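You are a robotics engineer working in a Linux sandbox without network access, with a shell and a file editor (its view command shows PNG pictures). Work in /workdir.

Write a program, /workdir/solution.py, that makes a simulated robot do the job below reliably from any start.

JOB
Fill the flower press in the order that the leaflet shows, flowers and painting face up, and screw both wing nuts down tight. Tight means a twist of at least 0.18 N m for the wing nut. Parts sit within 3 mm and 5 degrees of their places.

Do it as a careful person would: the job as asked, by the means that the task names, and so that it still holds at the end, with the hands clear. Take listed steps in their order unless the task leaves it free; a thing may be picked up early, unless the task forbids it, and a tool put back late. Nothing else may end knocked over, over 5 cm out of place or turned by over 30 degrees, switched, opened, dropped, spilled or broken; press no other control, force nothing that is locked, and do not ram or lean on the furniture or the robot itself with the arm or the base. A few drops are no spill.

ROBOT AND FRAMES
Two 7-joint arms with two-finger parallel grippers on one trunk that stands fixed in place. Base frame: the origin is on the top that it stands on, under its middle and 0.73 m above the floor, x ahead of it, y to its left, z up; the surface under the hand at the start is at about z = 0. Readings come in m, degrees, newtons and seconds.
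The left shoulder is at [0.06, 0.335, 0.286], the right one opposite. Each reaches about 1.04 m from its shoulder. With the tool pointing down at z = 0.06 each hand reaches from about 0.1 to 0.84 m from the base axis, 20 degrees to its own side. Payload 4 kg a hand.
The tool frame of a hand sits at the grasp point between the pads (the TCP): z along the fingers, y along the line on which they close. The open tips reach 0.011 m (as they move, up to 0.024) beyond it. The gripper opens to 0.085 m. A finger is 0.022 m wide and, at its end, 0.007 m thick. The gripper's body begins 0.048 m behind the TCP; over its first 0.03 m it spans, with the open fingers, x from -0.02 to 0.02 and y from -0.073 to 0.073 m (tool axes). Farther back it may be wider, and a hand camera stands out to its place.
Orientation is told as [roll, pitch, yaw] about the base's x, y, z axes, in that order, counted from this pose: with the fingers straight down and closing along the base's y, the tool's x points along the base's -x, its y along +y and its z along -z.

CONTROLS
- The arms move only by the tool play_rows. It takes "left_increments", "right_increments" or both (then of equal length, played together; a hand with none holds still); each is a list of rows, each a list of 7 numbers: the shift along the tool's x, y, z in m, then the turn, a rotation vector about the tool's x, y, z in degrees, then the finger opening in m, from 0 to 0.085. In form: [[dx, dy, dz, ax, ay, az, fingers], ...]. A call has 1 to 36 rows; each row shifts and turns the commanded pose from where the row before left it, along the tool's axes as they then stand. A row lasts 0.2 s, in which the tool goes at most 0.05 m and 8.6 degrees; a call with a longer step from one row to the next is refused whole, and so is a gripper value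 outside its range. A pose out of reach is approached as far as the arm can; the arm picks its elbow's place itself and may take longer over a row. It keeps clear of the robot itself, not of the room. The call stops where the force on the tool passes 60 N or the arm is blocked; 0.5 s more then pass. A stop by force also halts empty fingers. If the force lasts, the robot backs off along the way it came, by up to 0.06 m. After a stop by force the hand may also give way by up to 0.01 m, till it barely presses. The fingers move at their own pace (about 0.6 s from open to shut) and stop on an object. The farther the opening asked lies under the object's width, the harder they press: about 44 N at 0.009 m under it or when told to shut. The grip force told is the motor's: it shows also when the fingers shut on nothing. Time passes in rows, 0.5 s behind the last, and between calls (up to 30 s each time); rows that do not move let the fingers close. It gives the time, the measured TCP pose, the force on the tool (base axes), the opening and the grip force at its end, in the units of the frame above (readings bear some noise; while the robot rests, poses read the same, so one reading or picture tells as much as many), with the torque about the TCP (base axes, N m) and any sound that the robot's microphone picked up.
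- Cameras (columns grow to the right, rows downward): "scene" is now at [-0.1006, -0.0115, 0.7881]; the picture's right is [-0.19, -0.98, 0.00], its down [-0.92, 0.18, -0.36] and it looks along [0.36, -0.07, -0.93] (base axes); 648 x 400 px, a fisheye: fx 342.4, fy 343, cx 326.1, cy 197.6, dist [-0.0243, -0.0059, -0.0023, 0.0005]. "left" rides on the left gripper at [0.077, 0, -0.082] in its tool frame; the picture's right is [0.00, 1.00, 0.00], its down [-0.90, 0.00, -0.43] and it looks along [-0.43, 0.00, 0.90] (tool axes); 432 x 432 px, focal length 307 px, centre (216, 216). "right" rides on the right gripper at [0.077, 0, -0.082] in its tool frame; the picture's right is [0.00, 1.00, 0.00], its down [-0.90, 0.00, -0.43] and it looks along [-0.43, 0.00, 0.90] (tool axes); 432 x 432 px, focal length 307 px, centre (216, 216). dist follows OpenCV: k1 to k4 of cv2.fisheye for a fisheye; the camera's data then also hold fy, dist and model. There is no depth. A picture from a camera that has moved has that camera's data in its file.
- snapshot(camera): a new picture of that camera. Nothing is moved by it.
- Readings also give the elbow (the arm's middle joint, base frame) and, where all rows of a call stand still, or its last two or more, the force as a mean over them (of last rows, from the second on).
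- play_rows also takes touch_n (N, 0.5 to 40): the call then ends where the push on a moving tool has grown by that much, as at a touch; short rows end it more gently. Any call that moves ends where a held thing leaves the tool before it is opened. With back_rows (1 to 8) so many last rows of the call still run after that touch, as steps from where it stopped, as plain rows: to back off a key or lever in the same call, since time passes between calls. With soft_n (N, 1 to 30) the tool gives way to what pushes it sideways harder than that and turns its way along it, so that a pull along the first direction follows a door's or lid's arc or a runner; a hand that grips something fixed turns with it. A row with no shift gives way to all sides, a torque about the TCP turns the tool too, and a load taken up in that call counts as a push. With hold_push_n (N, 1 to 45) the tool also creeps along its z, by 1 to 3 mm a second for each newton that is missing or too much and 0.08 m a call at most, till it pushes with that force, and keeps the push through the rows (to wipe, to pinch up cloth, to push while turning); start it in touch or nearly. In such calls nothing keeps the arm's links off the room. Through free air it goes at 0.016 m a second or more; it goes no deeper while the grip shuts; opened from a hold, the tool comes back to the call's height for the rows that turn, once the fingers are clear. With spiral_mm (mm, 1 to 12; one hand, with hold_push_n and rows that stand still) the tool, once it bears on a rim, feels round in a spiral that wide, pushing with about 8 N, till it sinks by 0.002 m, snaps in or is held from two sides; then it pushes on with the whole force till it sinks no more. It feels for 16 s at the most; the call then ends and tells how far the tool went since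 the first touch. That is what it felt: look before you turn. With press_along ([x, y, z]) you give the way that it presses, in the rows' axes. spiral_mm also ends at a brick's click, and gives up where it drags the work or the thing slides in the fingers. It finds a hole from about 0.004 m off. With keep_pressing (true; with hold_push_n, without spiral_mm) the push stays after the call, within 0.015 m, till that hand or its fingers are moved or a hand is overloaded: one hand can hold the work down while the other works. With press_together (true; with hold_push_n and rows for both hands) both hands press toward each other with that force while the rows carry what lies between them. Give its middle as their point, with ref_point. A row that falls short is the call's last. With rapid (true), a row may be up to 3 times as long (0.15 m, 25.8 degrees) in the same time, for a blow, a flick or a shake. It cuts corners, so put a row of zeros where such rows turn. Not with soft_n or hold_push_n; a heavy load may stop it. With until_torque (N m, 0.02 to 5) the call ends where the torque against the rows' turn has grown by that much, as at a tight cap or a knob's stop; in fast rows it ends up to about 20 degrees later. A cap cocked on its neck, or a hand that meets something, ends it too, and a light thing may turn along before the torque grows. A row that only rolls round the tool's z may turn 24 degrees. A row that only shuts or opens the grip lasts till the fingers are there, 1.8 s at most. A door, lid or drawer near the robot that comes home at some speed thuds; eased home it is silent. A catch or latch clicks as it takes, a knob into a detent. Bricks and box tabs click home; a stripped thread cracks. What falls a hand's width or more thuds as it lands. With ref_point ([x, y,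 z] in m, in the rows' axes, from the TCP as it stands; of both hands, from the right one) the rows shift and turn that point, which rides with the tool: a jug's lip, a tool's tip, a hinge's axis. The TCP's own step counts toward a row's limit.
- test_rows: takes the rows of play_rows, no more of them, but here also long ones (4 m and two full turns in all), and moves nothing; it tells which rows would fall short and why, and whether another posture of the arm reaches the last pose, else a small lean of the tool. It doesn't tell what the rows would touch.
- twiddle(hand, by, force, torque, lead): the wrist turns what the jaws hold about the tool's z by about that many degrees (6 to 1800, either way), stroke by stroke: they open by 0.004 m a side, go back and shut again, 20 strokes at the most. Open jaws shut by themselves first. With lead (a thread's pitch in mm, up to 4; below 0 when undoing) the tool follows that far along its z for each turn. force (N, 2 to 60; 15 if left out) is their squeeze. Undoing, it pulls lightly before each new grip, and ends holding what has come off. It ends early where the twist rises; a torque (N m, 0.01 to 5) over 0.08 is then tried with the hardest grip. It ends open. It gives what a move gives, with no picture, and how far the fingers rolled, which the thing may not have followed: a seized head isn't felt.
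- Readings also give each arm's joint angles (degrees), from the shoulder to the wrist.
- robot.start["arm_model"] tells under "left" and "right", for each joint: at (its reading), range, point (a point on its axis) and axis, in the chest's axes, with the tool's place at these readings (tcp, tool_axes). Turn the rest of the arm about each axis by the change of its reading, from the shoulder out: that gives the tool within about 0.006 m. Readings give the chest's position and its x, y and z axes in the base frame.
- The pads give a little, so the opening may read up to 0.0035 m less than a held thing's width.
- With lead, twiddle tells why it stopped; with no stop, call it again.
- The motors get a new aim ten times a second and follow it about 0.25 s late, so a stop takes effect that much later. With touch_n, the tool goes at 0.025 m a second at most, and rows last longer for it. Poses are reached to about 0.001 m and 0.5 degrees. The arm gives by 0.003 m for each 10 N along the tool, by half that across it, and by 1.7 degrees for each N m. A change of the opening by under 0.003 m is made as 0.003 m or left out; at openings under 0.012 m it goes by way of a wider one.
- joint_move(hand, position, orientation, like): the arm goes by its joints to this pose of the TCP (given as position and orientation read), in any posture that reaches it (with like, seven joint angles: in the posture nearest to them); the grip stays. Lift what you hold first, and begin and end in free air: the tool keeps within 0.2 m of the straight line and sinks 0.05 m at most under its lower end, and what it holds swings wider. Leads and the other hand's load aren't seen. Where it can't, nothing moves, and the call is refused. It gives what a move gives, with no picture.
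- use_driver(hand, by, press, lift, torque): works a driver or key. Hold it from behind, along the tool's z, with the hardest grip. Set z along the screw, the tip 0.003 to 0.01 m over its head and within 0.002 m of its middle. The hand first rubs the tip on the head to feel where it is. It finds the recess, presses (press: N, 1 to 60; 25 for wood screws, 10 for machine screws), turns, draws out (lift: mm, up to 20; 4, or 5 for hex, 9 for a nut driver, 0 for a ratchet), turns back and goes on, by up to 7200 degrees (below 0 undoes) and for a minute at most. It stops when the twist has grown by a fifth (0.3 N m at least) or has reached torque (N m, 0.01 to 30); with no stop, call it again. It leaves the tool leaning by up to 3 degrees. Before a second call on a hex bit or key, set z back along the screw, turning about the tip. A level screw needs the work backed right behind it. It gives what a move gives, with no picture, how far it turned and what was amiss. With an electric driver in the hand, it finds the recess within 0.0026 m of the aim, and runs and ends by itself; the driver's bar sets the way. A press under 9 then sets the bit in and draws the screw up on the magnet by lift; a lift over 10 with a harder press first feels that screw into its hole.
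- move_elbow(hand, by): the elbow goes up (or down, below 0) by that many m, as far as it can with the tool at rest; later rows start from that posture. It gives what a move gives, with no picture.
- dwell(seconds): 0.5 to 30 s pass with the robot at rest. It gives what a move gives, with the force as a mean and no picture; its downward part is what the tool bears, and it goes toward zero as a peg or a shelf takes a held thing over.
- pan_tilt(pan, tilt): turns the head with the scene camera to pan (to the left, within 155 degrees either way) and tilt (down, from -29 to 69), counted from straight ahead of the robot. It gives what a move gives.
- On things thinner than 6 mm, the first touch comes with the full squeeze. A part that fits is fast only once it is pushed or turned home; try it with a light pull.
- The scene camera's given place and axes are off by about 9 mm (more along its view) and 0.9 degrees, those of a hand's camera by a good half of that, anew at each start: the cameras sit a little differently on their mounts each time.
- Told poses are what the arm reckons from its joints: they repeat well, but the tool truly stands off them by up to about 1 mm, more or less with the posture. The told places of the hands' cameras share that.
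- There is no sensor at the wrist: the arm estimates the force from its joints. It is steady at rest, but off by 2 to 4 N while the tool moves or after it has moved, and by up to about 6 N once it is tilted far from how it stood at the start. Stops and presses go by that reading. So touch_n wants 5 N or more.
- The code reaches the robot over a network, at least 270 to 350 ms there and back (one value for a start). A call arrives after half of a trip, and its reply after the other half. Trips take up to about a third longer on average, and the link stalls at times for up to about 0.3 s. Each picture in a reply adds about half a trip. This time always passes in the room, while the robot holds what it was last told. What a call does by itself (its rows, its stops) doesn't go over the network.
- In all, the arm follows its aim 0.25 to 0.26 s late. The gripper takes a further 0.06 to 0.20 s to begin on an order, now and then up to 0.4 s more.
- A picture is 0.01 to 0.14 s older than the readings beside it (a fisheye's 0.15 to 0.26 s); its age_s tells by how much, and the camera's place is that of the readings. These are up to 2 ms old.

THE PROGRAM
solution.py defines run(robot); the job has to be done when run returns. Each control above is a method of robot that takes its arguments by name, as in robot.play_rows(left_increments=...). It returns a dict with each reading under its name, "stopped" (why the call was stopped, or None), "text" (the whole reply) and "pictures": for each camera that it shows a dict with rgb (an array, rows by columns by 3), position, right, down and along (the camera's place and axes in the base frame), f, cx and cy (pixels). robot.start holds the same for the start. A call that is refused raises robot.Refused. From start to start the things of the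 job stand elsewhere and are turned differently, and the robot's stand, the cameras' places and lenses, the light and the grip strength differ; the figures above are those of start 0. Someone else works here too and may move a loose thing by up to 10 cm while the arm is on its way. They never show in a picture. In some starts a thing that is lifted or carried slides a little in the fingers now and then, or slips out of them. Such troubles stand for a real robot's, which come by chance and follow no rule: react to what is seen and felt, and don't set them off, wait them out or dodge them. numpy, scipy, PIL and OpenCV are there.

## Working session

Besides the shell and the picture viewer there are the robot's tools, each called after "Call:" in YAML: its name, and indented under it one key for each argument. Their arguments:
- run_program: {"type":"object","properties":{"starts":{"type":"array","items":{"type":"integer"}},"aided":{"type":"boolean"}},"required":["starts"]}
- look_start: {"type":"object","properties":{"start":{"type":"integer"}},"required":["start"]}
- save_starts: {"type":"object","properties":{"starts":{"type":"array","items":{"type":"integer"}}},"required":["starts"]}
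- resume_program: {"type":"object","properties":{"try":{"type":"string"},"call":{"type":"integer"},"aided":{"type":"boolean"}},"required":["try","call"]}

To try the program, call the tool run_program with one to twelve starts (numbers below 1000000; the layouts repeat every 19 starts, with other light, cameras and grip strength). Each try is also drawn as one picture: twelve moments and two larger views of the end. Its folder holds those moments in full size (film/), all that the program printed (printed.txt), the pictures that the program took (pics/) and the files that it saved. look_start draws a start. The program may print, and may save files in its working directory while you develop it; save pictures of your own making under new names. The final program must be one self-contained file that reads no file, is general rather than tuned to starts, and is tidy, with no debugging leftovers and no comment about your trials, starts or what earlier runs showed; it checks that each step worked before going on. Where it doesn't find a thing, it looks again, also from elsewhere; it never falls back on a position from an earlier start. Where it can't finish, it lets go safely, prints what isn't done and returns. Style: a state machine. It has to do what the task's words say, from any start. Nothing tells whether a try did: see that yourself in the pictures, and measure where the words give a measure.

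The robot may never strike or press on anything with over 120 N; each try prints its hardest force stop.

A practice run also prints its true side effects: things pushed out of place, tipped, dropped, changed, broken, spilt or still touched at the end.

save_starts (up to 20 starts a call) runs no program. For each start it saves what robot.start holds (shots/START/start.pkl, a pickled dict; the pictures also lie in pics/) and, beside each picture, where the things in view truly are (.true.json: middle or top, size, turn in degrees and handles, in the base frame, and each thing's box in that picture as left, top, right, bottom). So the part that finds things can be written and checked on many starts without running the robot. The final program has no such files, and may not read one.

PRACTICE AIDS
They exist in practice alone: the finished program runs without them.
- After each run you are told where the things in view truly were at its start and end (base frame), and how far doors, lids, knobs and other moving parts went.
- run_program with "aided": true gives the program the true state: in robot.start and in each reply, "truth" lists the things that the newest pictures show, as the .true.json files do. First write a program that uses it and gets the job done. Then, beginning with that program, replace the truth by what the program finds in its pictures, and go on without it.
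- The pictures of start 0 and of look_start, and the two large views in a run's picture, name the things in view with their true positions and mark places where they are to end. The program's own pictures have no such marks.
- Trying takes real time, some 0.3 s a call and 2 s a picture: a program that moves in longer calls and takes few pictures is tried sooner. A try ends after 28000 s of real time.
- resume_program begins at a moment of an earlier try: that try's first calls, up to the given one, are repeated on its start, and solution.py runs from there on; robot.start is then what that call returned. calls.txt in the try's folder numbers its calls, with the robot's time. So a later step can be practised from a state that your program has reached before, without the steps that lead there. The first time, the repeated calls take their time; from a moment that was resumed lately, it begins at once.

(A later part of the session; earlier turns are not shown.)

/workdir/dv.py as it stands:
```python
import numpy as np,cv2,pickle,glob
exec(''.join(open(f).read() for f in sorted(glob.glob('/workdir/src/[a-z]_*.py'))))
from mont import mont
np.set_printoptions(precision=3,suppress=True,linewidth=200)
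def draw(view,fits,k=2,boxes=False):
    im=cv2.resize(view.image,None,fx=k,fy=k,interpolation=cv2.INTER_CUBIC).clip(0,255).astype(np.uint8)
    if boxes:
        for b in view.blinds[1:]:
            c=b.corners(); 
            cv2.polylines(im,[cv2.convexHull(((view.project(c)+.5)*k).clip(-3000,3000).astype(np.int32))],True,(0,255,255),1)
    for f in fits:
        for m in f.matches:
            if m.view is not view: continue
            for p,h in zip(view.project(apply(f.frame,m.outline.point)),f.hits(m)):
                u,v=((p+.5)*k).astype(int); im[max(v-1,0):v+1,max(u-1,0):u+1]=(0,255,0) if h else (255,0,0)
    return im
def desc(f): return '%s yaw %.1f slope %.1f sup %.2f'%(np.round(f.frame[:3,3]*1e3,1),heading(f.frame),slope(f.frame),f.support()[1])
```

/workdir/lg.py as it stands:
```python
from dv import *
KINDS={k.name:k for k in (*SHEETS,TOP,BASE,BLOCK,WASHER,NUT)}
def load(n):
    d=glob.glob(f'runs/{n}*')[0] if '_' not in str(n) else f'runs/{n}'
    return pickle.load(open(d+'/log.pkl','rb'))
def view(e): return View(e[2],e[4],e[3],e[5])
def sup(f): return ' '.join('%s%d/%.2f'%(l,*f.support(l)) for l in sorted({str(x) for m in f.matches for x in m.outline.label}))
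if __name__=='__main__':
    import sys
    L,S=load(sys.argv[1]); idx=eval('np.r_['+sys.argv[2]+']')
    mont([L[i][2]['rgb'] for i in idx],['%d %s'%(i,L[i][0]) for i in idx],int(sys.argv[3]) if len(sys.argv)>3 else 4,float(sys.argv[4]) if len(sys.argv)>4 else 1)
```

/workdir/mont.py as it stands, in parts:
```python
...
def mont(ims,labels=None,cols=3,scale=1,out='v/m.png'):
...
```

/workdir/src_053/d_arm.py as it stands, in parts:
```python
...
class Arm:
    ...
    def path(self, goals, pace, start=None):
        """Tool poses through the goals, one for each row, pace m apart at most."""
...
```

Call:
run_program:
  starts: [0,8,11,12,13,17]
  aided: true

```text
start 0: the program ran to its end; ended at 372 s after 187 calls; force stops 0; side effects: none; picture: runs/054_start0/film.png
truly, at the start (base frame, m): flower press base middle [0.294, -0.053, 0.034], turned 75.0 degrees; daisy blotter middle [0.222, 0.18, 0.018], turned -10.0 degrees; corrugated pad middle [0.246, -0.199, 0.018], turned -5.0 degrees; fern blotter middle [0.249, 0.337, 0.018], turned -10.0 degrees; corrugated pad middle [0.239, -0.279, 0.018], turned -5.0 degrees; pansy blotter middle [0.208, 0.101, 0.018], turned -10.0 degrees; corrugated pad middle [0.232, -0.358, 0.018], turned -5.0 degrees; poppy blotter middle [0.235, 0.258, 0.018], turned -10.0 degrees; corrugated pad middle [0.225, -0.438, 0.018], turned -5.0 degrees; painted top board middle [0.425, -0.031, 0.006], turned 93.0 degrees; steel washer middle [0.377, 0.096, 0.022], turned 107.0 degrees; steel washer middle [0.362, -0.328, 0.022], turned 124.0 degrees; wing nut middle [0.359, 0.153, 0.03], turned 107.0 degrees; wing nut middle [0.395, -0.378, 0.03], turned 124.0 degrees; peg block middle [0.368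, 0.125, 0.013], turned -73.0 degrees; leaflet middle [0.62, -0.113, 0.133], turned -88.0 degrees
truly, at the end (base frame, m): flower press base middle [0.294, -0.053, 0.034], turned 75.0 degrees; daisy blotter middle [0.222, 0.18, 0.018], turned -10.0 degrees; corrugated pad middle [0.246, -0.199, 0.018], turned -5.0 degrees; fern blotter middle [0.249, 0.337, 0.018], turned -10.0 degrees; corrugated pad middle [0.245, -0.278, 0.018], turned -7.0 degrees; pansy blotter middle [0.208, 0.101, 0.018], turned -10.0 degrees; corrugated pad middle [0.232, -0.358, 0.018], turned -5.0 degrees; poppy blotter middle [0.235, 0.258, 0.018], turned -10.0 degrees; corrugated pad middle [0.225, -0.438, 0.018], turned -5.0 degrees; painted top board middle [0.294, -0.053, 0.022], turned 75.0 degrees; steel washer middle [0.377, 0.096, 0.022], turned 107.0 degrees; wing nut middle [0.359, 0.153, 0.03], turned 107.0 degrees; rim ring middle [0.363, -0.675, 0.007], turned -90.0 degrees; picture card middle [0.348, -0.82, 0.055], turned -90.0 degrees; picture card middle [0.398, -0.82, 0.055], turned -90.0 degrees; teal painting smock middle [0.499, 0.783, 0.024], its own corners (two of the hem, then the upper outer ends) [[0.512, 0.879, 0.005], [0.587, 0.697, 0.003], [0.523, 0.74, 0.008], [0.444, 0.778, 0.003]], the middle of its top edge [0.564, 0.807, 0.001], 20% lying open
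carry_ring: the part has slipped out of the fingers
take: a finger has met something beside the wing nut
take: a finger has met something beside the wing nut
take: a finger has met something beside the wing nut
take: a finger has met something beside the wing nut
take: a finger has met something beside the wing nut
take: a finger has met something beside the wing nut
Not done: wing nut, wing nut

start 8: the program ran to its end; ended at 459 s after 196 calls; force stops 0; side effects: none; picture: runs/054_start8/film.png
truly, at the start (base frame, m): flower press base middle [0.279, -0.013, 0.034], turned 10.0 degrees; daisy blotter middle [0.27, 0.2, 0.018], turned 5.0 degrees; corrugated pad middle [0.32, -0.254, 0.018], turned -3.0 degrees; fern blotter middle [0.256, 0.359, 0.018], turned 5.0 degrees; corrugated pad middle [0.316, -0.334, 0.018], turned -3.0 degrees; pansy blotter middle [0.277, 0.12, 0.018], turned 5.0 degrees; corrugated pad middle [0.311, -0.414, 0.018], turned -3.0 degrees; poppy blotter middle [0.263, 0.28, 0.018], turned 5.0 degrees; corrugated pad middle [0.306, -0.494, 0.018], turned -3.0 degrees; painted top board middle [0.435, -0.064, 0.006], turned 97.0 degrees; steel washer middle [0.435, 0.166, 0.022], turned 109.0 degrees; steel washer middle [0.481, -0.262, 0.022], turned 72.0 degrees; wing nut middle [0.416, 0.223, 0.03], turned 109.0 degrees; wing nut middle [0.463, -0.319, 0.03], turned 72.0 degrees; peg block middle [0.426, 0.194, 0.013], turned -71.0 degrees; peg block middle [0.472, -0.291, 0.013], turned -108.0 degrees
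truly, at the end (base frame, m): flower press base middle [0.279, -0.013, 0.034], turned 10.0 degrees; daisy blotter middle [0.27, 0.2, 0.018], turned 5.0 degrees; corrugated pad middle [0.32, -0.254, 0.018], turned -3.0 degrees; fern blotter middle [0.256, 0.359, 0.018], turned 5.0 degrees; corrugated pad middle [0.316, -0.334, 0.018], turned -3.0 degrees; pansy blotter middle [0.277, 0.12, 0.018], turned 5.0 degrees; corrugated pad middle [0.311, -0.414, 0.018], turned -3.0 degrees; poppy blotter middle [0.263, 0.28, 0.018], turned 5.0 degrees; corrugated pad middle [0.306, -0.494, 0.018], turned -3.0 degrees; painted top board middle [0.279, -0.012, 0.022], turned 10.0 degrees; wing nut middle [0.197, -0.134, 0.007], turned 99.0 degrees; rim ring middle [0.363, -0.675, 0.007], turned -90.0 degrees; picture card middle [0.348, -0.82, 0.055], turned -90.0 degrees; picture card middle [0.398, -0.82, 0.055], turned -90.0 degrees; teal painting smock middle [0.499, 0.783, 0.024], its own corners (two of the hem, then the upper outer ends) [[0.512, 0.879, 0.005], [0.587, 0.697, 0.003], [0.523, 0.74, 0.008], [0.444, 0.778, 0.003]], the middle of its top edge [0.564, 0.807, 0.001], 20% lying open; spindle knob middle [0.263, -0.84, 0.012], turned 90.0 degrees
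carry_ring: the part has slipped out of the fingers
stand_up_nut: the fingers have missed the wing nut
stand_up_nut: the fingers have missed the wing nut
stand_up_nut: the fingers have missed the wing nut
Not done: wing nut, wing nut

start 11: the program ran to its end; ended at 286 s after 114 calls; force stops 0; side effects: none; picture: runs/054_start11/film.png
truly, at the start (base frame, m): flower press base middle [0.312, -0.003, 0.034], turned -15.0 degrees; daisy blotter middle [0.244, 0.208, 0.018], turned -25.0 degrees; corrugated pad middle [0.222, -0.162, 0.018], turned 21.0 degrees; fern blotter middle [0.312, 0.352, 0.018], turned -25.0 degrees; corrugated pad middle [0.251, -0.236, 0.018], turned 21.0 degrees; pansy blotter middle [0.209, 0.135, 0.018], turned -25.0 degrees; corrugated pad middle [0.279, -0.311, 0.018], turned 21.0 degrees; poppy blotter middle [0.278, 0.28, 0.018], turned -25.0 degrees; corrugated pad middle [0.308, -0.386, 0.018], turned 21.0 degrees; painted top board middle [0.467, 0.067, 0.006], turned -81.0 degrees; steel washer middle [0.48, 0.205, 0.022], turned 79.0 degrees; steel washer middle [0.437, -0.231, 0.022], turned 65.0 degrees; wing nut middle [0.491, 0.264, 0.03], turned 79.0 degrees; wing nut middle [0.411, -0.286, 0.03], turned 65.0 degrees; peg block middle [0.486, 0.234, 0.013], turned -101.0 degrees; leaflet middle [0.638, 0.078, 0.133], turned -93.0 degrees
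truly, at the end (base frame, m): flower press base middle [0.312, -0.003, 0.034], turned -15.0 degrees; daisy blotter middle [0.244, 0.208, 0.018], turned -25.0 degrees; corrugated pad middle [0.222, -0.162, 0.018], turned 21.0 degrees; fern blotter middle [0.312, 0.352, 0.018], turned -25.0 degrees; corrugated pad middle [0.251, -0.236, 0.018], turned 21.0 degrees; pansy blotter middle [0.209, 0.135, 0.018], turned -25.0 degrees; corrugated pad middle [0.279, -0.311, 0.018], turned 21.0 degrees; poppy blotter middle [0.278, 0.28, 0.018], turned -25.0 degrees; corrugated pad middle [0.308, -0.386, 0.018], turned 21.0 degrees; painted top board middle [0.312, -0.003, 0.022], turned 165.0 degrees; picture card middle [0.348, -0.72, 0.055], turned -90.0 degrees; picture card middle [0.398, -0.72, 0.055], turned -90.0 degrees; rim ring middle [0.363, -0.575, 0.007], turned -90.0 degrees; picture card middle [0.348, -0.8, 0.055], turned -90.0 degrees; picture card middle [0.398, -0.8, 0.055], turned -90.0 degrees; spindle knob middle [0.263, -0.74, 0.012], turned 90.0 degrees
carry_ring: the part has slipped out of the fingers
find_part: the wing nut isn't found
find_part: the wing nut isn't found
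Not done: wing nut, wing nut

start 12: the program ran to its end; ended at 281 s after 108 calls; force stops 0; side effects: none; picture: runs/054_start12/film.png
truly, at the start (base frame, m): flower press base middle [0.241, -0.015, 0.034], turned 17.0 degrees; daisy blotter middle [0.245, 0.186, 0.018], turned 0.0 degrees; corrugated pad middle [0.315, -0.179, 0.018], turned 1.0 degrees; fern blotter middle [0.244, 0.346, 0.018], turned 0.0 degrees; corrugated pad middle [0.317, -0.259, 0.018], turned 1.0 degrees; pansy blotter middle [0.245, 0.106, 0.018], turned 0.0 degrees; corrugated pad middle [0.318, -0.339, 0.018], turned 1.0 degrees; poppy blotter middle [0.244, 0.266, 0.018], turned 0.0 degrees; corrugated pad middle [0.32, -0.419, 0.018], turned 1.0 degrees; painted top board middle [0.434, -0.058, 0.006], turned 163.0 degrees; steel washer middle [0.374, 0.148, 0.022], turned 80.0 degrees; steel washer middle [0.454, -0.292, 0.022], turned 116.0 degrees; wing nut middle [0.385, 0.207, 0.03], turned 80.0 degrees; wing nut middle [0.48, -0.346, 0.03], turned 116.0 degrees; leaflet middle [0.638, -0.096, 0.133], turned -89.0 degrees; peg block middle [0.379, 0.178, 0.013], turned -100.0 degrees
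truly, at the end (base frame, m): flower press base middle [0.241, -0.015, 0.034], turned 17.0 degrees; daisy blotter middle [0.245, 0.186, 0.018], turned 0.0 degrees; corrugated pad middle [0.314, -0.178, 0.018], turned 2.0 degrees; fern blotter middle [0.244, 0.346, 0.018], turned 0.0 degrees; corrugated pad middle [0.317, -0.259, 0.018], turned 1.0 degrees; pansy blotter middle [0.245, 0.106, 0.018], turned 0.0 degrees; corrugated pad middle [0.318, -0.339, 0.018], turned 1.0 degrees; poppy blotter middle [0.244, 0.266, 0.018], turned 0.0 degrees; corrugated pad middle [0.32, -0.419, 0.018], turned 1.0 degrees; painted top board middle [0.241, -0.015, 0.022], turned 17.0 degrees; steel washer middle [0.374, 0.148, 0.022], turned 80.0 degrees; wing nut middle [0.385, 0.207, 0.03], turned 80.0 degrees; rim ring middle [0.363, -0.675, 0.007], turned -90.0 degrees; picture card middle [0.348, -0.82, 0.055], turned -90.0 degrees; picture card middle [0.398, -0.82, 0.055], turned -90.0 degrees; teal painting smock middle [0.499, 0.783, 0.024], its own corners (two of the hem, then the upper outer ends) [[0.512, 0.879, 0.005], [0.587, 0.697, 0.003], [0.523, 0.74, 0.008], [0.444, 0.777, 0.003]], the middle of its top edge [0.565, 0.807, 0.001], 20% lying open
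carry_ring: the part has slipped out of the fingers
find_part: the wing nut isn't found
find_part: the wing nut isn't found
Not done: wing nut, wing nut

start 13: the program ran to its end; ended at 359 s after 165 calls; force stops 0; side effects: none; picture: runs/054_start13/film.png
truly, at the start (base frame, m): flower press base middle [0.395, -0.015, 0.034], turned 155.0 degrees; daisy blotter middle [0.317, 0.178, 0.018], turned 0.0 degrees; corrugated pad middle [0.29, -0.226, 0.018], turned 1.0 degrees; fern blotter middle [0.316, 0.338, 0.018], turned 0.0 degrees; corrugated pad middle [0.291, -0.306, 0.018], turned 1.0 degrees; pansy blotter middle [0.318, 0.098, 0.018], turned 0.0 degrees; corrugated pad middle [0.293, -0.386, 0.018], turned 1.0 degrees; poppy blotter middle [0.316, 0.258, 0.018], turned 0.0 degrees; corrugated pad middle [0.294, -0.466, 0.018], turned 1.0 degrees; painted top board middle [0.205, -0.095, 0.006], turned -123.0 degrees; steel washer middle [0.463, 0.111, 0.022], turned 103.0 degrees; steel washer middle [0.414, -0.146, 0.022], turned 85.0 degrees; wing nut middle [0.45, 0.17, 0.03], turned 103.0 degrees; wing nut middle [0.408, -0.205, 0.03], turned 85.0 degrees; peg block middle [0.411, -0.176, 0.013], turned -95.0 degrees; peg block middle [0.457, 0.14, 0.013], turned -77.0 degrees
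truly, at the end (base frame, m): flower press base middle [0.396, -0.015, 0.034], turned 155.0 degrees; daisy blotter middle [0.317, 0.178, 0.018], turned 0.0 degrees; corrugated pad middle [0.29, -0.226, 0.018], turned 1.0 degrees; fern blotter middle [0.316, 0.338, 0.018], turned 0.0 degrees; corrugated pad middle [0.291, -0.306, 0.018], turned 1.0 degrees; pansy blotter middle [0.318, 0.098, 0.018], turned 0.0 degrees; corrugated pad middle [0.293, -0.386, 0.018], turned 1.0 degrees; poppy blotter middle [0.316, 0.258, 0.018], turned 0.0 degrees; corrugated pad middle [0.294, -0.466, 0.018], turned 1.0 degrees; painted top board middle [0.396, -0.015, 0.022], turned 155.0 degrees; steel washer middle [0.463, 0.111, 0.022], turned 103.0 degrees; steel washer middle [0.414, -0.146, 0.022], turned 85.0 degrees; wing nut middle [0.452, 0.073, 0.009], turned -60.0 degrees; wing nut middle [0.339, 0.011, 0.072], turned 98.0 degrees; rim ring middle [0.363, -0.675, 0.007], turned -90.0 degrees; picture card middle [0.348, -0.82, 0.055], turned -90.0 degrees
carry_ring: the part has slipped out of the fingers
carry_ring: the part has slipped out of the fingers
find_part: the wing nut isn't found
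find_part: the wing nut isn't found
Not done: wing nut

start 17: the program ran to its end; ended at 395 s after 166 calls; force stops 0; side effects: none; picture: runs/054_start17/film.png
truly, at the start (base frame, m): flower press base middle [0.301, 0.05, 0.034], turned -76.0 degrees; daisy blotter middle [0.281, 0.296, 0.018], turned -22.0 degrees; corrugated pad middle [0.332, -0.105, 0.018], turned 0.0 degrees; fern blotter middle [0.342, 0.444, 0.018], turned -22.0 degrees; corrugated pad middle [0.333, -0.185, 0.018], turned 0.0 degrees; pansy blotter middle [0.25, 0.222, 0.018], turned -22.0 degrees; corrugated pad middle [0.333, -0.265, 0.018], turned 0.0 degrees; poppy blotter middle [0.311, 0.37, 0.018], turned -22.0 degrees; corrugated pad middle [0.334, -0.345, 0.018], turned 0.0 degrees; painted top board middle [0.133, -0.194, 0.006], turned 90.0 degrees; steel washer middle [0.446, 0.247, 0.022], turned 87.0 degrees; steel washer middle [0.449, -0.143, 0.022], turned 94.0 degrees; wing nut middle [0.449, 0.307, 0.03], turned 87.0 degrees; wing nut middle [0.454, -0.203, 0.03], turned 94.0 degrees; peg block middle [0.451, -0.173, 0.013], turned -86.0 degrees; leaflet middle [0.615, 0.017, 0.133], turned -90.0 degrees
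truly, at the end (base frame, m): flower press base middle [0.301, 0.05, 0.034], turned -76.0 degrees; daisy blotter middle [0.281, 0.296, 0.018], turned -22.0 degrees; corrugated pad middle [0.332, -0.105, 0.018], turned 0.0 degrees; fern blotter middle [0.342, 0.444, 0.018], turned -22.0 degrees; corrugated pad middle [0.333, -0.185, 0.018], turned 0.0 degrees; pansy blotter middle [0.25, 0.222, 0.018], turned -22.0 degrees; corrugated pad middle [0.333, -0.265, 0.018], turned 0.0 degrees; poppy blotter middle [0.311, 0.37, 0.018], turned -22.0 degrees; corrugated pad middle [0.334, -0.345, 0.018], turned 0.0 degrees; painted top board middle [0.301, 0.048, 0.022], turned -77.0 degrees; steel washer middle [0.446, 0.247, 0.022], turned 87.0 degrees; wing nut middle [0.449, 0.307, 0.03], turned 87.0 degrees; wing nut middle [0.325, 0.119, 0.007], turned -35.0 degrees; picture card middle [0.348, -0.72, 0.055], turned -90.0 degrees; picture card middle [0.398, -0.72, 0.055], turned -90.0 degrees; rim ring middle [0.363, -0.575, 0.007], turned -90.0 degrees
carry_ring: the part has slipped out of the fingers
stand_up_nut: a finger has met something beside the wing nut
stand_up_nut: a finger has met something beside the wing nut
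stand_up_nut: a finger has met something beside the wing nut
stand_up_nut: a finger has met something beside the wing nut
stand_up_nut: a finger has met something beside the wing nut
stand_up_nut: a finger has met something beside the wing nut
Not done: wing nut, wing nut
```

```bash
cd /workdir; for s in 0 8 11 12 13 17; do echo "== $s"; grep -A200 -m1 DROP runs/054_start$s/notes.txt | grep "DROP\|!!! [^c]\|FOUND\|SEATED\|stand_up\| take\|set_nut" | cut -c1-190 | head -48; done
```

```text
== 0
DROP wing nut at [ 344.5 -293.7  105. ] y80.1 s0.0
FOUND [ 339.1 -302.5    9.1] y87.0 s0.0  truth [([0.359, 0.153, 0.03], 107.0, 0), ([0.339, -0.301, 0.009], 176.0, 0)]
!!! take: Trouble('a finger has met something beside the wing nut')
219 c96 take [29:29] w 0.0472 f 0.0 hold [ 0.   0.  15.2] y-0.0 s0.0
FOUND [ 339.1 -302.3    8.9] y87.0 s0.0  truth [([0.359, 0.153, 0.03], 107.0, 0), ([0.339, -0.301, 0.009], 176.0, 0)]
!!! take: Trouble('a finger has met something beside the wing nut')
248 c112 take [33:33] w 0.0472 f 0.1 hold [ 0.   0.  15.2] y-0.0 s0.0
FOUND [ 339.3 -302.5    9.7] y87.0 s0.0  truth [([0.359, 0.153, 0.03], 107.0, 0), ([0.339, -0.301, 0.009], 176.0, 0)]
!!! take: Trouble('a finger has met something beside the wing nut')
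276 c128 take [37:37] w 0.0472 f 0.0 hold [ 0.   0.  15.2] y-0.0 s0.0
FOUND [ 339.3 -302.4    8.8] y87.0 s0.0  truth [([0.359, 0.153, 0.03], 107.0, 0), ([0.339, -0.301, 0.009], 176.0, 0)]
!!! take: Trouble('a finger has met something beside the wing nut')
304 c144 take [41:41] w 0.0472 f 0.1 hold [ 0.   0.  15.2] y-0.0 s0.0
FOUND [ 339.3 -302.6    9.7] y84.0 s0.0  truth [([0.359, 0.153, 0.03], 107.0, 0), ([0.339, -0.301, 0.009], 176.0, 0)]
!!! take: Trouble('a finger has met something beside the wing nut')
332 c160 take [45:45] w 0.0472 f 0.1 hold [ 0.   0.  15.2] y-0.0 s0.0
FOUND [ 339.  -302.6    8.7] y87.0 s0.0  truth [([0.359, 0.153, 0.03], 107.0, 0), ([0.339, -0.301, 0.009], 176.0, 0)]
!!! take: Trouble('a finger has met something beside the wing nut')
361 c176 take [49:49] w 0.0472 f 0.2 hold [ 0.   0.  15.2] y-0.0 s0.0
== 8
DROP wing nut at [ 365.9 -142.9  105. ] y16.9 s0.0
FOUND [ 385.4 -184.1    6.9] y-169.0 s90.0  truth [([0.385, -0.185, 0.007], -78.0, 90)]
!!! stand_up_nut: Trouble('the fingers have missed the wing nut')
241 c99 stand_up_nut [26:27] 
FOUND [ 378.2 -182.3    6.9] y-170.3 s90.0  truth [([0.379, -0.183, 0.006], -71.0, 118)]
278 c115 stand_up_nut [28:29] 
FOUND [ 313.6 -153.5    6.9] y0.0 s90.0  truth [([0.313, -0.153, 0.006], 88.0, 118)]
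326 c132 stand_up_nut [30:31] 
FOUND [ 238.9 -100.8    6.9] y63.4 s90.0  truth [([0.238, -0.103, 0.006], -157.0, 118)]
367 c148 stand_up_nut [32:33] 
FOUND [ 260.3 -159.5    6.9] y0.0 s90.0  truth [([0.261, -0.159, 0.007], 89.0, 90)]
!!! stand_up_nut: Trouble('the fingers have missed the wing nut')
390 c158 stand_up_nut [34:35] 
FOUND [ 260.2 -158.5    6.9] y0.0 s90.0  truth [([0.261, -0.159, 0.007], 90.0, 90)]
422 c174 stand_up_nut [36:37] 
FOUND [ 195.7 -128.6    6.9] y0.0 s90.0  truth [([0.197, -0.129, 0.007], 90.0, 90)]
!!! stand_up_nut: Trouble('the fingers have missed the wing nut')
445 c184 stand_up_nut [38:39] 
== 11
DROP wing nut at [ 379.2 -187.7  105. ] y-11.4 s0.0
!!! find_part: Trouble("the wing nut isn't found")
FOUND [ 411.6 -285.8   29.5] y-27.0 s0.0  truth [([0.364, -0.23, 0.009], -111.0, 180)]
!!! find_part: Trouble("the wing nut isn't found")
FOUND [ 411.6 -285.8   29.5] y-27.0 s0.0  truth [([0.364, -0.23, 0.009], -111.0, 180)]
== 12
DROP wing nut at [ 251.7 -163.2  105. ] y113.3 s0.0
!!! find_part: Trouble("the wing nut isn't found")
FOUND [ 479.5 -346.    29.3] y27.0 s0.0  truth [([0.385, 0.207, 0.03], 80.0, 0), ([0.205, -0.153, 0.009], -25.0, 180)]
!!! find_part: Trouble("the wing nut isn't found")
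FOUND [ 479.5 -346.    29.3] y27.0 s0.0  truth [([0.385, 0.207, 0.03], 80.0, 0), ([0.205, -0.153, 0.009], -25.0, 180)]
== 13
DROP wing nut at [404.9 -38.3 105. ] y4.5 s0.0
FOUND [404.1 -40.8  36.4] y6.0 s0.0  truth [([0.403, -0.04, 0.036], 95.0, 0)]
235 c105 take [30:31] w 0.0325 f 18.0 hold [ 0.5 -0.4 13.2] y-179.6 s0.2
248 c116 set_nut [34:35] dz 0.5 hold [ 0.9  0.  13.4] y-179.6 s1.6 bore24/0.83 rim26/0.81
SEATED
273 c129 take [37:38] w 0.0325 f 18.3 hold [ 3.2  0.5 14.1] y179.9 s8.2
DROP wing nut at [471.   39.1 105. ] y35.1 s0.0
!!! find_part: Trouble("the wing nut isn't found")
FOUND [450.3 170.   30.2] y12.0 s0.0  truth [([0.452, 0.073, 0.009], -60.0, 180), ([0.339, 0.011, 0.072], 98.0, 0)]
!!! find_part: Trouble("the wing nut isn't found")
FOUND [450.3 170.   30.2] y12.0 s0.0  truth [([0.452, 0.073, 0.009], -60.0, 180), ([0.339, 0.011, 0.072], 98.0, 0)]
== 17
DROP wing nut at [368.9 111.3 105. ] y43.7 s0.0
FOUND [325.5 119.7   6.9] y71.6 s90.0  truth [([0.325, 0.119, 0.007], -35.0, 90)]
!!! stand_up_nut: Trouble('a finger has met something beside the wing nut')
250 c98 stand_up_nut [26:27] 
FOUND [326.1 119.3   6.9] y71.6 s90.0  truth [([0.449, 0.307, 0.03], 87.0, 0), ([0.325, 0.119, 0.007], -35.0, 90)]
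!!! stand_up_nut: Trouble('a finger has met something beside the wing nut')
275 c109 stand_up_nut [28:29] 
FOUND [325.7 119.4   6.9] y71.6 s90.0  truth [([0.449, 0.307, 0.03], 87.0, 0), ([0.325, 0.119, 0.007], -35.0, 90)]
!!! stand_up_nut: Trouble('a finger has met something beside the wing nut')
299 c120 stand_up_nut [30:31] 
FOUND [326.  118.9   6.9] y71.6 s90.0  truth [([0.325, 0.119, 0.007], -35.0, 90)]
!!! stand_up_nut: Trouble('a finger has met something beside the wing nut')
325 c131 stand_up_nut [32:33] 
FOUND [325.6 119.    6.9] y18.4 s90.0  truth [([0.325, 0.119, 0.007], -35.0, 90)]
!!! stand_up_nut: Trouble('a finger has met something beside the wing nut')
352 c142 stand_up_nut [34:35] 
FOUND [325.4 119.6   6.9] y71.6 s90.0  truth [([0.449, 0.307, 0.03], 87.0, 0), ([0.325, 0.119, 0.007], -35.0, 90)]
!!! stand_up_nut: Trouble('a finger has met something beside the wing nut')
384 c156 stand_up_nut [36:37] 
```

```bash
cd /workdir && python3 - <<'E'
import re
for r in ('054_start8','054_start17'):
  T=open(f'runs/{r}/replies.txt').read().split('\n#'); print(r)
  for t in T:
    m=re.match(r'#?(\d+) (\w+) (\w+) (\{.*\})',t)
    if not m or m[2]!='stand_up_nut' or m[3]!='play_rows': continue
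    h='left' if 'left_inc' in m[4] else 'right'
    g=lambda n:re.search(h+'_'+n+r': (.*)',t)[1]
    if eval(g('position'))[2]<0.06: print(m[1],h,'T' if 'touch' in m[4] else ' ',g('position'),g('orientation'),g('force'),g('grip_width'),g('finger_force'),'STOP' if 'stopped in' in t else '')
E
python3 lg.py 054_start8 26,28,30,34 4 0.75; cp v/m.png v/a.png; python3 - <<'E'
import sys; sys.path.insert(0,'/workdir')
from lg import *
ims=[load('054_start8')[0][i][2]['rgb'] for i in (26,28,34)]+[load('054_start17')[0][26][2]['rgb'],load('054_start11')[0][25][2]['rgb'],load('054_start0')[0][27][2]['rgb']]
mont(ims,list('abcdef'),3,1)
E
```

```text
054_start8
98 left T [0.3742, -0.1874, 0.0254] [0.0, 44.5, -168.1] [2.5, -0.2, -0.4] 0.0451 0.0 
99 left   [0.3734, -0.1883, 0.0264] [0.2, 44.8, -168.1] [1.2, -1.4, 3.2] 0.0278 1.1 
110 left T [0.3737, -0.1857, 0.0249] [-0.1, 0.1, -160.0] [-0.8, 0.3, -0.7] 0.0448 0.0 
111 left   [0.3737, -0.1857, 0.0249] [-0.1, 0.1, -160.0] [-0.9, 0.2, -0.7] 0.0326 17.9 
112 left   [0.318, -0.1541, 0.0552] [0.0, 0.0, 0.1] [0.1, 0.3, -0.5] 0.0326 18.2 
113 left T [0.3176, -0.1539, 0.0249] [0.0, 0.1, 0.1] [-2.1, -0.2, 0.2] 0.0326 18.5 
114 left   [0.3177, -0.154, 0.0252] [0.0, 0.1, 0.1] [-2.1, -0.3, 0.1] 0.0448 0.0 
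126 right T [0.3265, -0.1534, 0.025] [-0.4, 45.1, -0.3] [-2.1, 3.5, 2.3] 0.0451 0.0 
127 right   [0.3265, -0.1534, 0.025] [-0.4, 45.1, -0.3] [-1.9, 3.5, 2.5] 0.0326 18.1 
129 right   [0.2536, -0.1238, 0.058] [0.3, -25.0, 135.2] [-2.4, 2.6, 2.3] 0.0326 17.7 
130 right T [0.2539, -0.1232, 0.0289] [0.3, -25.1, 135.3] [-1.2, 3.0, 5.0] 0.0326 18.0 
131 right   [0.2538, -0.1233, 0.0278] [0.3, -25.1, 134.7] [-1.3, 2.4, 2.3] 0.0448 0.2 
143 left T [0.2373, -0.0961, 0.0242] [0.0, -0.3, 111.9] [-0.9, -0.4, -1.5] 0.0448 0.1 
144 left   [0.2374, -0.0962, 0.0243] [-0.1, -0.3, 111.9] [-1.0, -0.4, -1.3] 0.0326 18.6 
145 left   [0.2689, -0.1603, 0.0551] [0.1, 0.2, -0.2] [-1.9, 0.8, -0.3] 0.0326 18.0 
146 left T [0.2691, -0.1605, 0.0252] [0.1, 0.2, -0.2] [-0.7, -0.6, -0.1] 0.0326 18.6 
147 left   [0.2691, -0.1605, 0.0252] [0.1, 0.2, -0.2] [-0.5, -0.7, 0.1] 0.0451 0.1 
157 left T [0.2687, -0.159, 0.027] [0.4, 35.1, 0.5] [-1.9, -1.2, -0.9] 0.0451 0.1 
158 left   [0.269, -0.1599, 0.0289] [0.3, 35.0, 0.5] [-1.3, -1.2, 1.4] 0.0278 1.3 
169 left T [0.2658, -0.1582, 0.0252] [-0.1, -0.1, -0.1] [-0.1, -0.1, 0.7] 0.0448 0.0 
170 left   [0.266, -0.1584, 0.025] [-0.1, -0.1, -0.1] [-0.7, -0.1, 0.8] 0.0318 17.9 
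171 left   [0.2014, -0.1285, 0.0552] [-0.1, -0.1, -0.1] [-1.0, -0.6, 0.0] 0.0318 18.1 
172 left T [0.2014, -0.1288, 0.0253] [-0.1, -0.1, -0.1] [-0.1, -0.1, 0.3] 0.0318 18.0 
173 left   [0.2015, -0.1289, 0.0254] [-0.1, -0.1, -0.1] [-0.2, -0.4, 0.5] 0.0448 0.0 
183 left T [0.209, -0.1296, 0.026] [-0.3, 45.1, 0.0] [-1.6, -0.5, -2.1] 0.0448 0.0 
184 left   [0.2089, -0.1299, 0.0263] [-0.2, 45.1, 0.0] [-2.7, -1.9, -1.6] 0.0266 0.1 
054_start17
98 left T [0.3337, 0.1312, 0.0444] [-0.1, 44.8, 55.9] [-1.7, 0.3, 0.3] 0.0451 0.5 STOP
109 left T [0.3291, 0.1236, 0.0488] [0.0, -0.1, 55.9] [-0.1, 2.6, 2.3] 0.0455 0.7 STOP
120 left T [0.3271, 0.1195, 0.0505] [0.3, 0.0, 146.3] [0.9, 0.5, 1.5] 0.0296 0.1 STOP
131 left T [0.3286, 0.1225, 0.0486] [-0.4, -0.2, -124.3] [-0.2, 0.9, -0.3] 0.0448 0.0 STOP
142 left T [0.3279, 0.1225, 0.0485] [0.1, 0.1, 48.0] [1.1, 0.5, 2.2] 0.0448 0.4 STOP
156 right T [0.3264, 0.12, 0.0503] [-0.4, 0.0, -34.0] [-0.6, -1.1, 1.3] 0.0303 0.4 STOP
```

View /workdir/v/m.png

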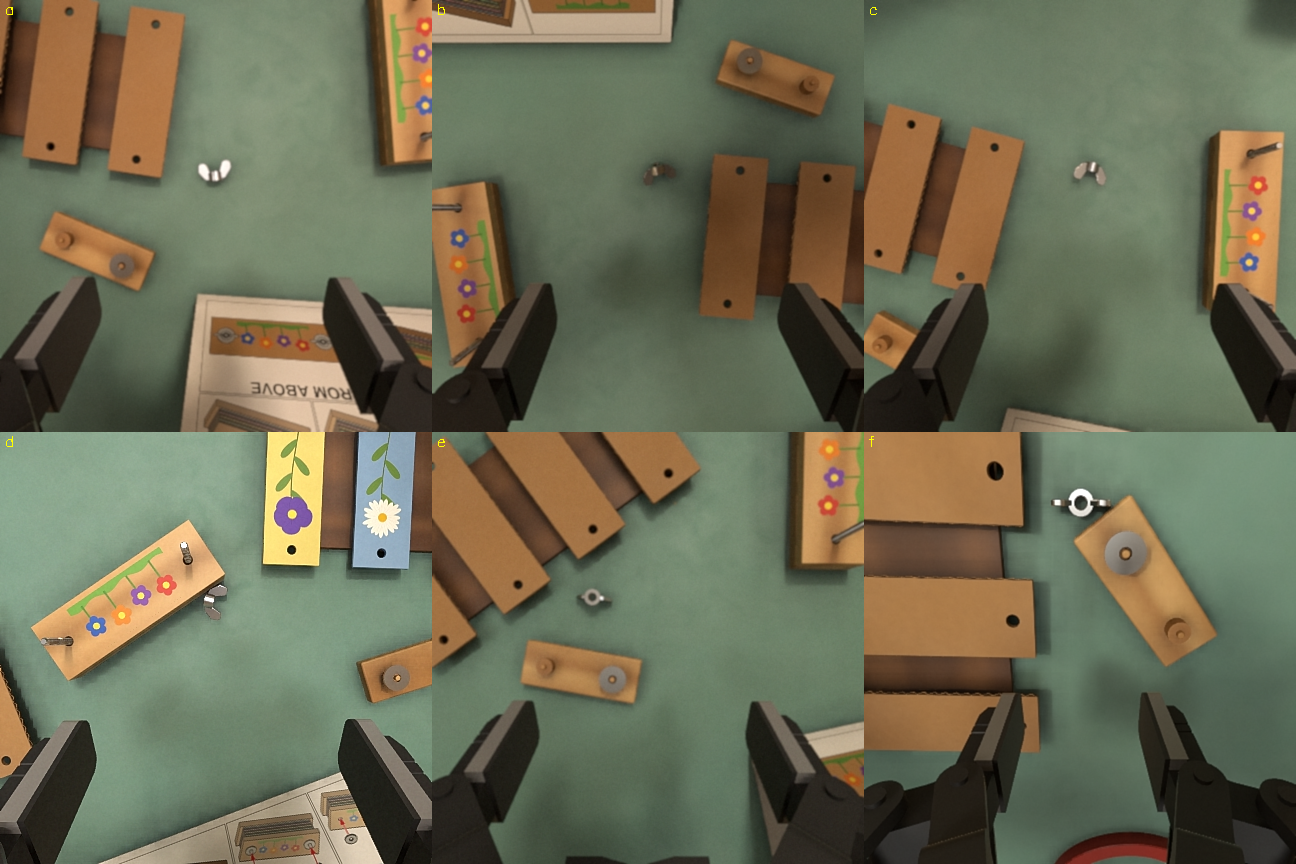

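```bash
cd /workdir && ls && wc -l src/*.py src_053/*.py && diff -r src src_053 | head -300
```

```text
__pycache__
ba0.py
build.sh
cal0.pkl
col0.py
crop.py
dev.py
dv.py
e1.py
e2.py
ed.py
explib.py
geo0.py
lf.py
lf2.py
lg.py
mont.py
mounts.pkl
nn.sh
nt.sh
pb.py
pics
rj.py
rp.sh
rs.py
rs_tail.py
runs
sc.py
shots
solution.py
src
src_027
src_033
src_042
src_045
src_046
src_048
src_053
start0
t1.py
t10.py
t11.py
t12.py
t13.py
t14.py
t15.py
t16.py
t17.py
t18.py
t19.py
t2.py
t20.py
t21.py
t22.py
t3.py
t30.py
t31.py
t32.py
t33.py
t34.py
t35.py
t36.py
t37.pkl
t37.py
t38.py
t4.py
t40.py
t41.py
t42.py
t43.py
t44.py
t45.py
t46.py
t5.py
t50.py
t51.py
t52.pkl
t52.py
t53.py
t54.py
t55.pkl
t55.py
t56.py
t57.py
t58.py
t59.py
t6.py
t60.py
t61.py
t62.py
t63.py
t64.py
t65.pkl
t65.py
t7.py
t8.py
t9.py
tk.py
tt.py
v
vis0.py
x1.py
x10.py
x11.py
x12.py
x13.py
x14.py
x15.py
x16.py
x17.py
x2.py
x3.py
x4.py
x5.py
x6.py
x6h.py
x7.py
x8.py
x9.py
   206 src/a_head.py
   296 src/b_vision.py
    68 src/c_calib.py
   301 src/c_find.py
    49 src/c_leaflet.py
   253 src/d_arm.py
   237 src/e_plan.py
   810 src/f_job.py
   206 src_053/a_head.py
   296 src_053/b_vision.py
    68 src_053/c_calib.py
   275 src_053/c_find.py
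    49 src_053/c_leaflet.py
   253 src_053/d_arm.py
   202 src_053/e_plan.py
   777 src_053/f_job.py
  4346 total
diff -r src/c_find.py src_053/c_find.py
8d7
< WING_MIDDLE, WING_RADII = shift(0.0013, 0.0107) @ turn(21), (0.0093, 0.005)    # of a wing's oval, seen flat
95c94
<             and any(shown) and (all(shown) or expected or kind is BASE))
---
>             and any(shown) and (all(shown) or kind is BASE))
206,207c205,206
< def fine_grid(view, height):
<     """Points at this height all over a hand camera's picture."""
---
> def ring_candidates(view, kind, height, blinds=()):
>     """Level poses at which the picture has edges like this kind of ring's two circles, best first."""
211,236c210
<     return grid(*(np.arange(low, high, FINE_CELL) for low, high in zip(corners.min(0), corners.max(0))), height)
< 
< 
< def lying_nut(view, blinds=()):
<     """The frame of a nut that lies on its side on the table, known by its steel silhouette, or None."""
<     points = fine_grid(view, NUT.size[0] / 2)
<     colours, seen = view.colours(points), view.sees(points, blinds)
<     table = np.float32(likeness(colours, (0, 0)) * seen)
<     steel = np.float32(likeness(colours, STEEL, 0.22) * seen * (1 - table))
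<     offsets, found = grid(*[np.arange(-36, 37) * FINE_CELL] * 2), []
<     for yaw in range(0, 360, 8):
<         half = apply(turn(-yaw), offsets)
<         half[..., 1] = np.abs(half[..., 1])
<         hub = (np.abs(half[..., 0] + NUT.size[2] / 2) < NUT.size[2] / 2) & (half[..., 1] < NUT.size[0] / 2)
<         wings = np.linalg.norm(apply(inverse(WING_MIDDLE), half)[..., :2] / WING_RADII, axis=-1) < 1
<         inside = np.uint8(hub | wings)
<         around = cv2.dilate(inside, np.ones((11, 11))) - inside
<         score = cv2.filter2D(steel, -1, inside / inside.sum()) * cv2.filter2D(table, -1, around / around.sum())
<         found.append((score.max(), yaw, points.reshape(-1, 3)[score.argmax()]))
<     score, yaw, place = max(found)
<     return shift(*place) @ turn(yaw, 90) if score > 0.5 else None
< 
< 
< def ring_candidates(view, kind, height, blinds=()):
<     """Level poses at which the picture has edges like this kind of ring's two circles, best first."""
<     points = fine_grid(view, height)
---
>     points = grid(*(np.arange(low, high, FINE_CELL) for low, high in zip(corners.min(0), corners.max(0))), height)
280,281c254,255
< def table_room(views, boxes=()):
<     """Gives a function that tells how far some points keep from whatever isn't bare table or behind these boxes."""
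---
> def table_room(views, press):
>     """Gives a function that tells how far some points keep from whatever isn't bare table or behind this box."""
283c257
<     shown = np.array([view.sees(points, boxes) for view in views])
---
>     shown = np.array([view.sees(points, [press]) for view in views])
diff -r src/e_plan.py src_053/e_plan.py
128,162d127
< def on_corners(place, yaw, pitch, width):
<     """The tool pose at which the pads' lower corners, or their ends if it is upright, stand beside this point."""
<     return tool_at(*place, yaw, pitch) @ shift(FINGER_HALF_WIDTH * np.sign(pitch), 0, -tip_reach(width))
< 
< 
< def lying_grips(nut):
<     """Ways to take a nut that lies on its side: the tool pose, the width gripped and the pitch for letting go.
< 
<     The first ones come from the wings' side and tip it up so far that it falls upright.
<     """
<     floor = at_height(nut @ turn(0, -90), 0.001)
<     for yaw, pitch, last_pitch in ((0, 45, -25), (0, 35, -28), *((yaw, 0, 0) for yaw in range(0, 360, 90))):
<         middle, width = (0.001, 0.018) if yaw % 180 else (0.0045, NUT.size[1])
<         yield on_corners(apply(floor, [middle, 0, 0]), heading(floor) + yaw, pitch, width), width, last_pitch
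< 
< 
< def rightings(arms, nut, room, obstacles, failed):
<     """Moves that stand a lying nut up on bare table, or else lay it there more handily, with their costs."""
<     def effort(arm, tool, width):
<         strain = arm.strain(tool)
<         return strain + 2 * crowding(tool, width + 0.012, obstacles) if np.isfinite(strain) else strain
< 
<     around = apply(shift(*nut[:2, 3], 0.002), grid(*[np.arange(-0.15, 0.151, 0.03)] * 2)).reshape(-1, 3)
<     spots = sorted(around, key=lambda spot: np.linalg.norm(spot - nut[:3, 3]) - 3 * min(room(spot[None]), 0.06))[:8]
<     for arm, (taking, width, pitch) in itertools.product(arms, list(lying_grips(nut))):
<         fingers = apply(taking, [[0, side * (width / 2 + 0.011), tip_reach(width)] for side in (-1, 1)])
<         cost = (effort(arm, taking, width) + 4 * (room(fingers) < 0.003)
<                 + 4 * sum(np.allclose(tool, taking, atol=0.2) for tool in failed))
<         for spot, yaw in itertools.product(spots if np.isfinite(cost) else (), range(0, 360, 45)):
<             putting = on_corners(spot, yaw, pitch, width)
<             tipping, span, _ = next(lying_grips(putting @ inverse(taking) @ nut))
<             later = 0 if pitch else 2 + min(effort(each, tipping, span) for each in arms)
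<             yield cost + effort(arm, putting, width) + later, arm, taking, putting, width
< 
< 
diff -r src/f_job.py src_053/f_job.py
116,117d115
<         if floors and kind is NUT and (frame := lying_nut(view, self.blinds())) is not None:
<             return frame
255,256d252
<         if slope(self.part) > 45:
<             return self.stand_up_nut
515c511
<         room = table_room(views, [slab(raised(self.press, BOLT_LENGTH), (*BASE.size[:2], 0.07), 0.003)])
---
>         room = table_room(views, slab(raised(self.press, BOLT_LENGTH), (*BASE.size[:2], 0.07), 0.003))
745,773d740
< 
<     def stand_up_nut(self):
<         """Moves a nut that has fallen on its side; the next look shows whether it stands upright."""
<         arm = self.look_at(self.part[:3, 3], 0.3)
<         nut = arm and lying_nut(arm.view, self.blinds())
<         if nut is None:
<             raise Trouble("the wing nut isn't where it was")
<         moves = sorted(rightings(self.arms, nut, table_room([arm.view]), self.obstacles(), self.failed_takes),
<                        key=lambda move: move[0])
<         for cost, arm, taking, putting, width in moves[:150:5]:
<             way = [at_height(taking, 0.12), taking, at_height(taking, 0.12), at_height(putting, 0.12), putting]
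<             if np.isfinite(cost) and self.use(arm).reaches(way):
<                 break
<         else:
<             raise Trouble("no arm can stand the wing nut up")
<         arm.opening = width + 0.012
<         self.failed_takes.append(taking)
<         arm.travel(at_height(taking, 0.1), 0.12)
<         if arm.feel(taking) and arm.aim[2, 3] > taking[2, 3] + 0.003:
<             raise Trouble("a finger has met something beside the wing nut")
<         arm.set_fingers(width - 0.006)
<         if not arm.grips():
<             raise Trouble("the fingers have missed the wing nut")
<         self.lost_at, self.failed_takes, self.troubles = putting[:3, 3], [], self.troubles + 1
<         arm.travel(raised(putting, 0.03), 0.12)
<         arm.feel(putting)
<         arm.set_fingers(width + 0.012)
<         arm.rise(0.12)
<         return self.find_part
```

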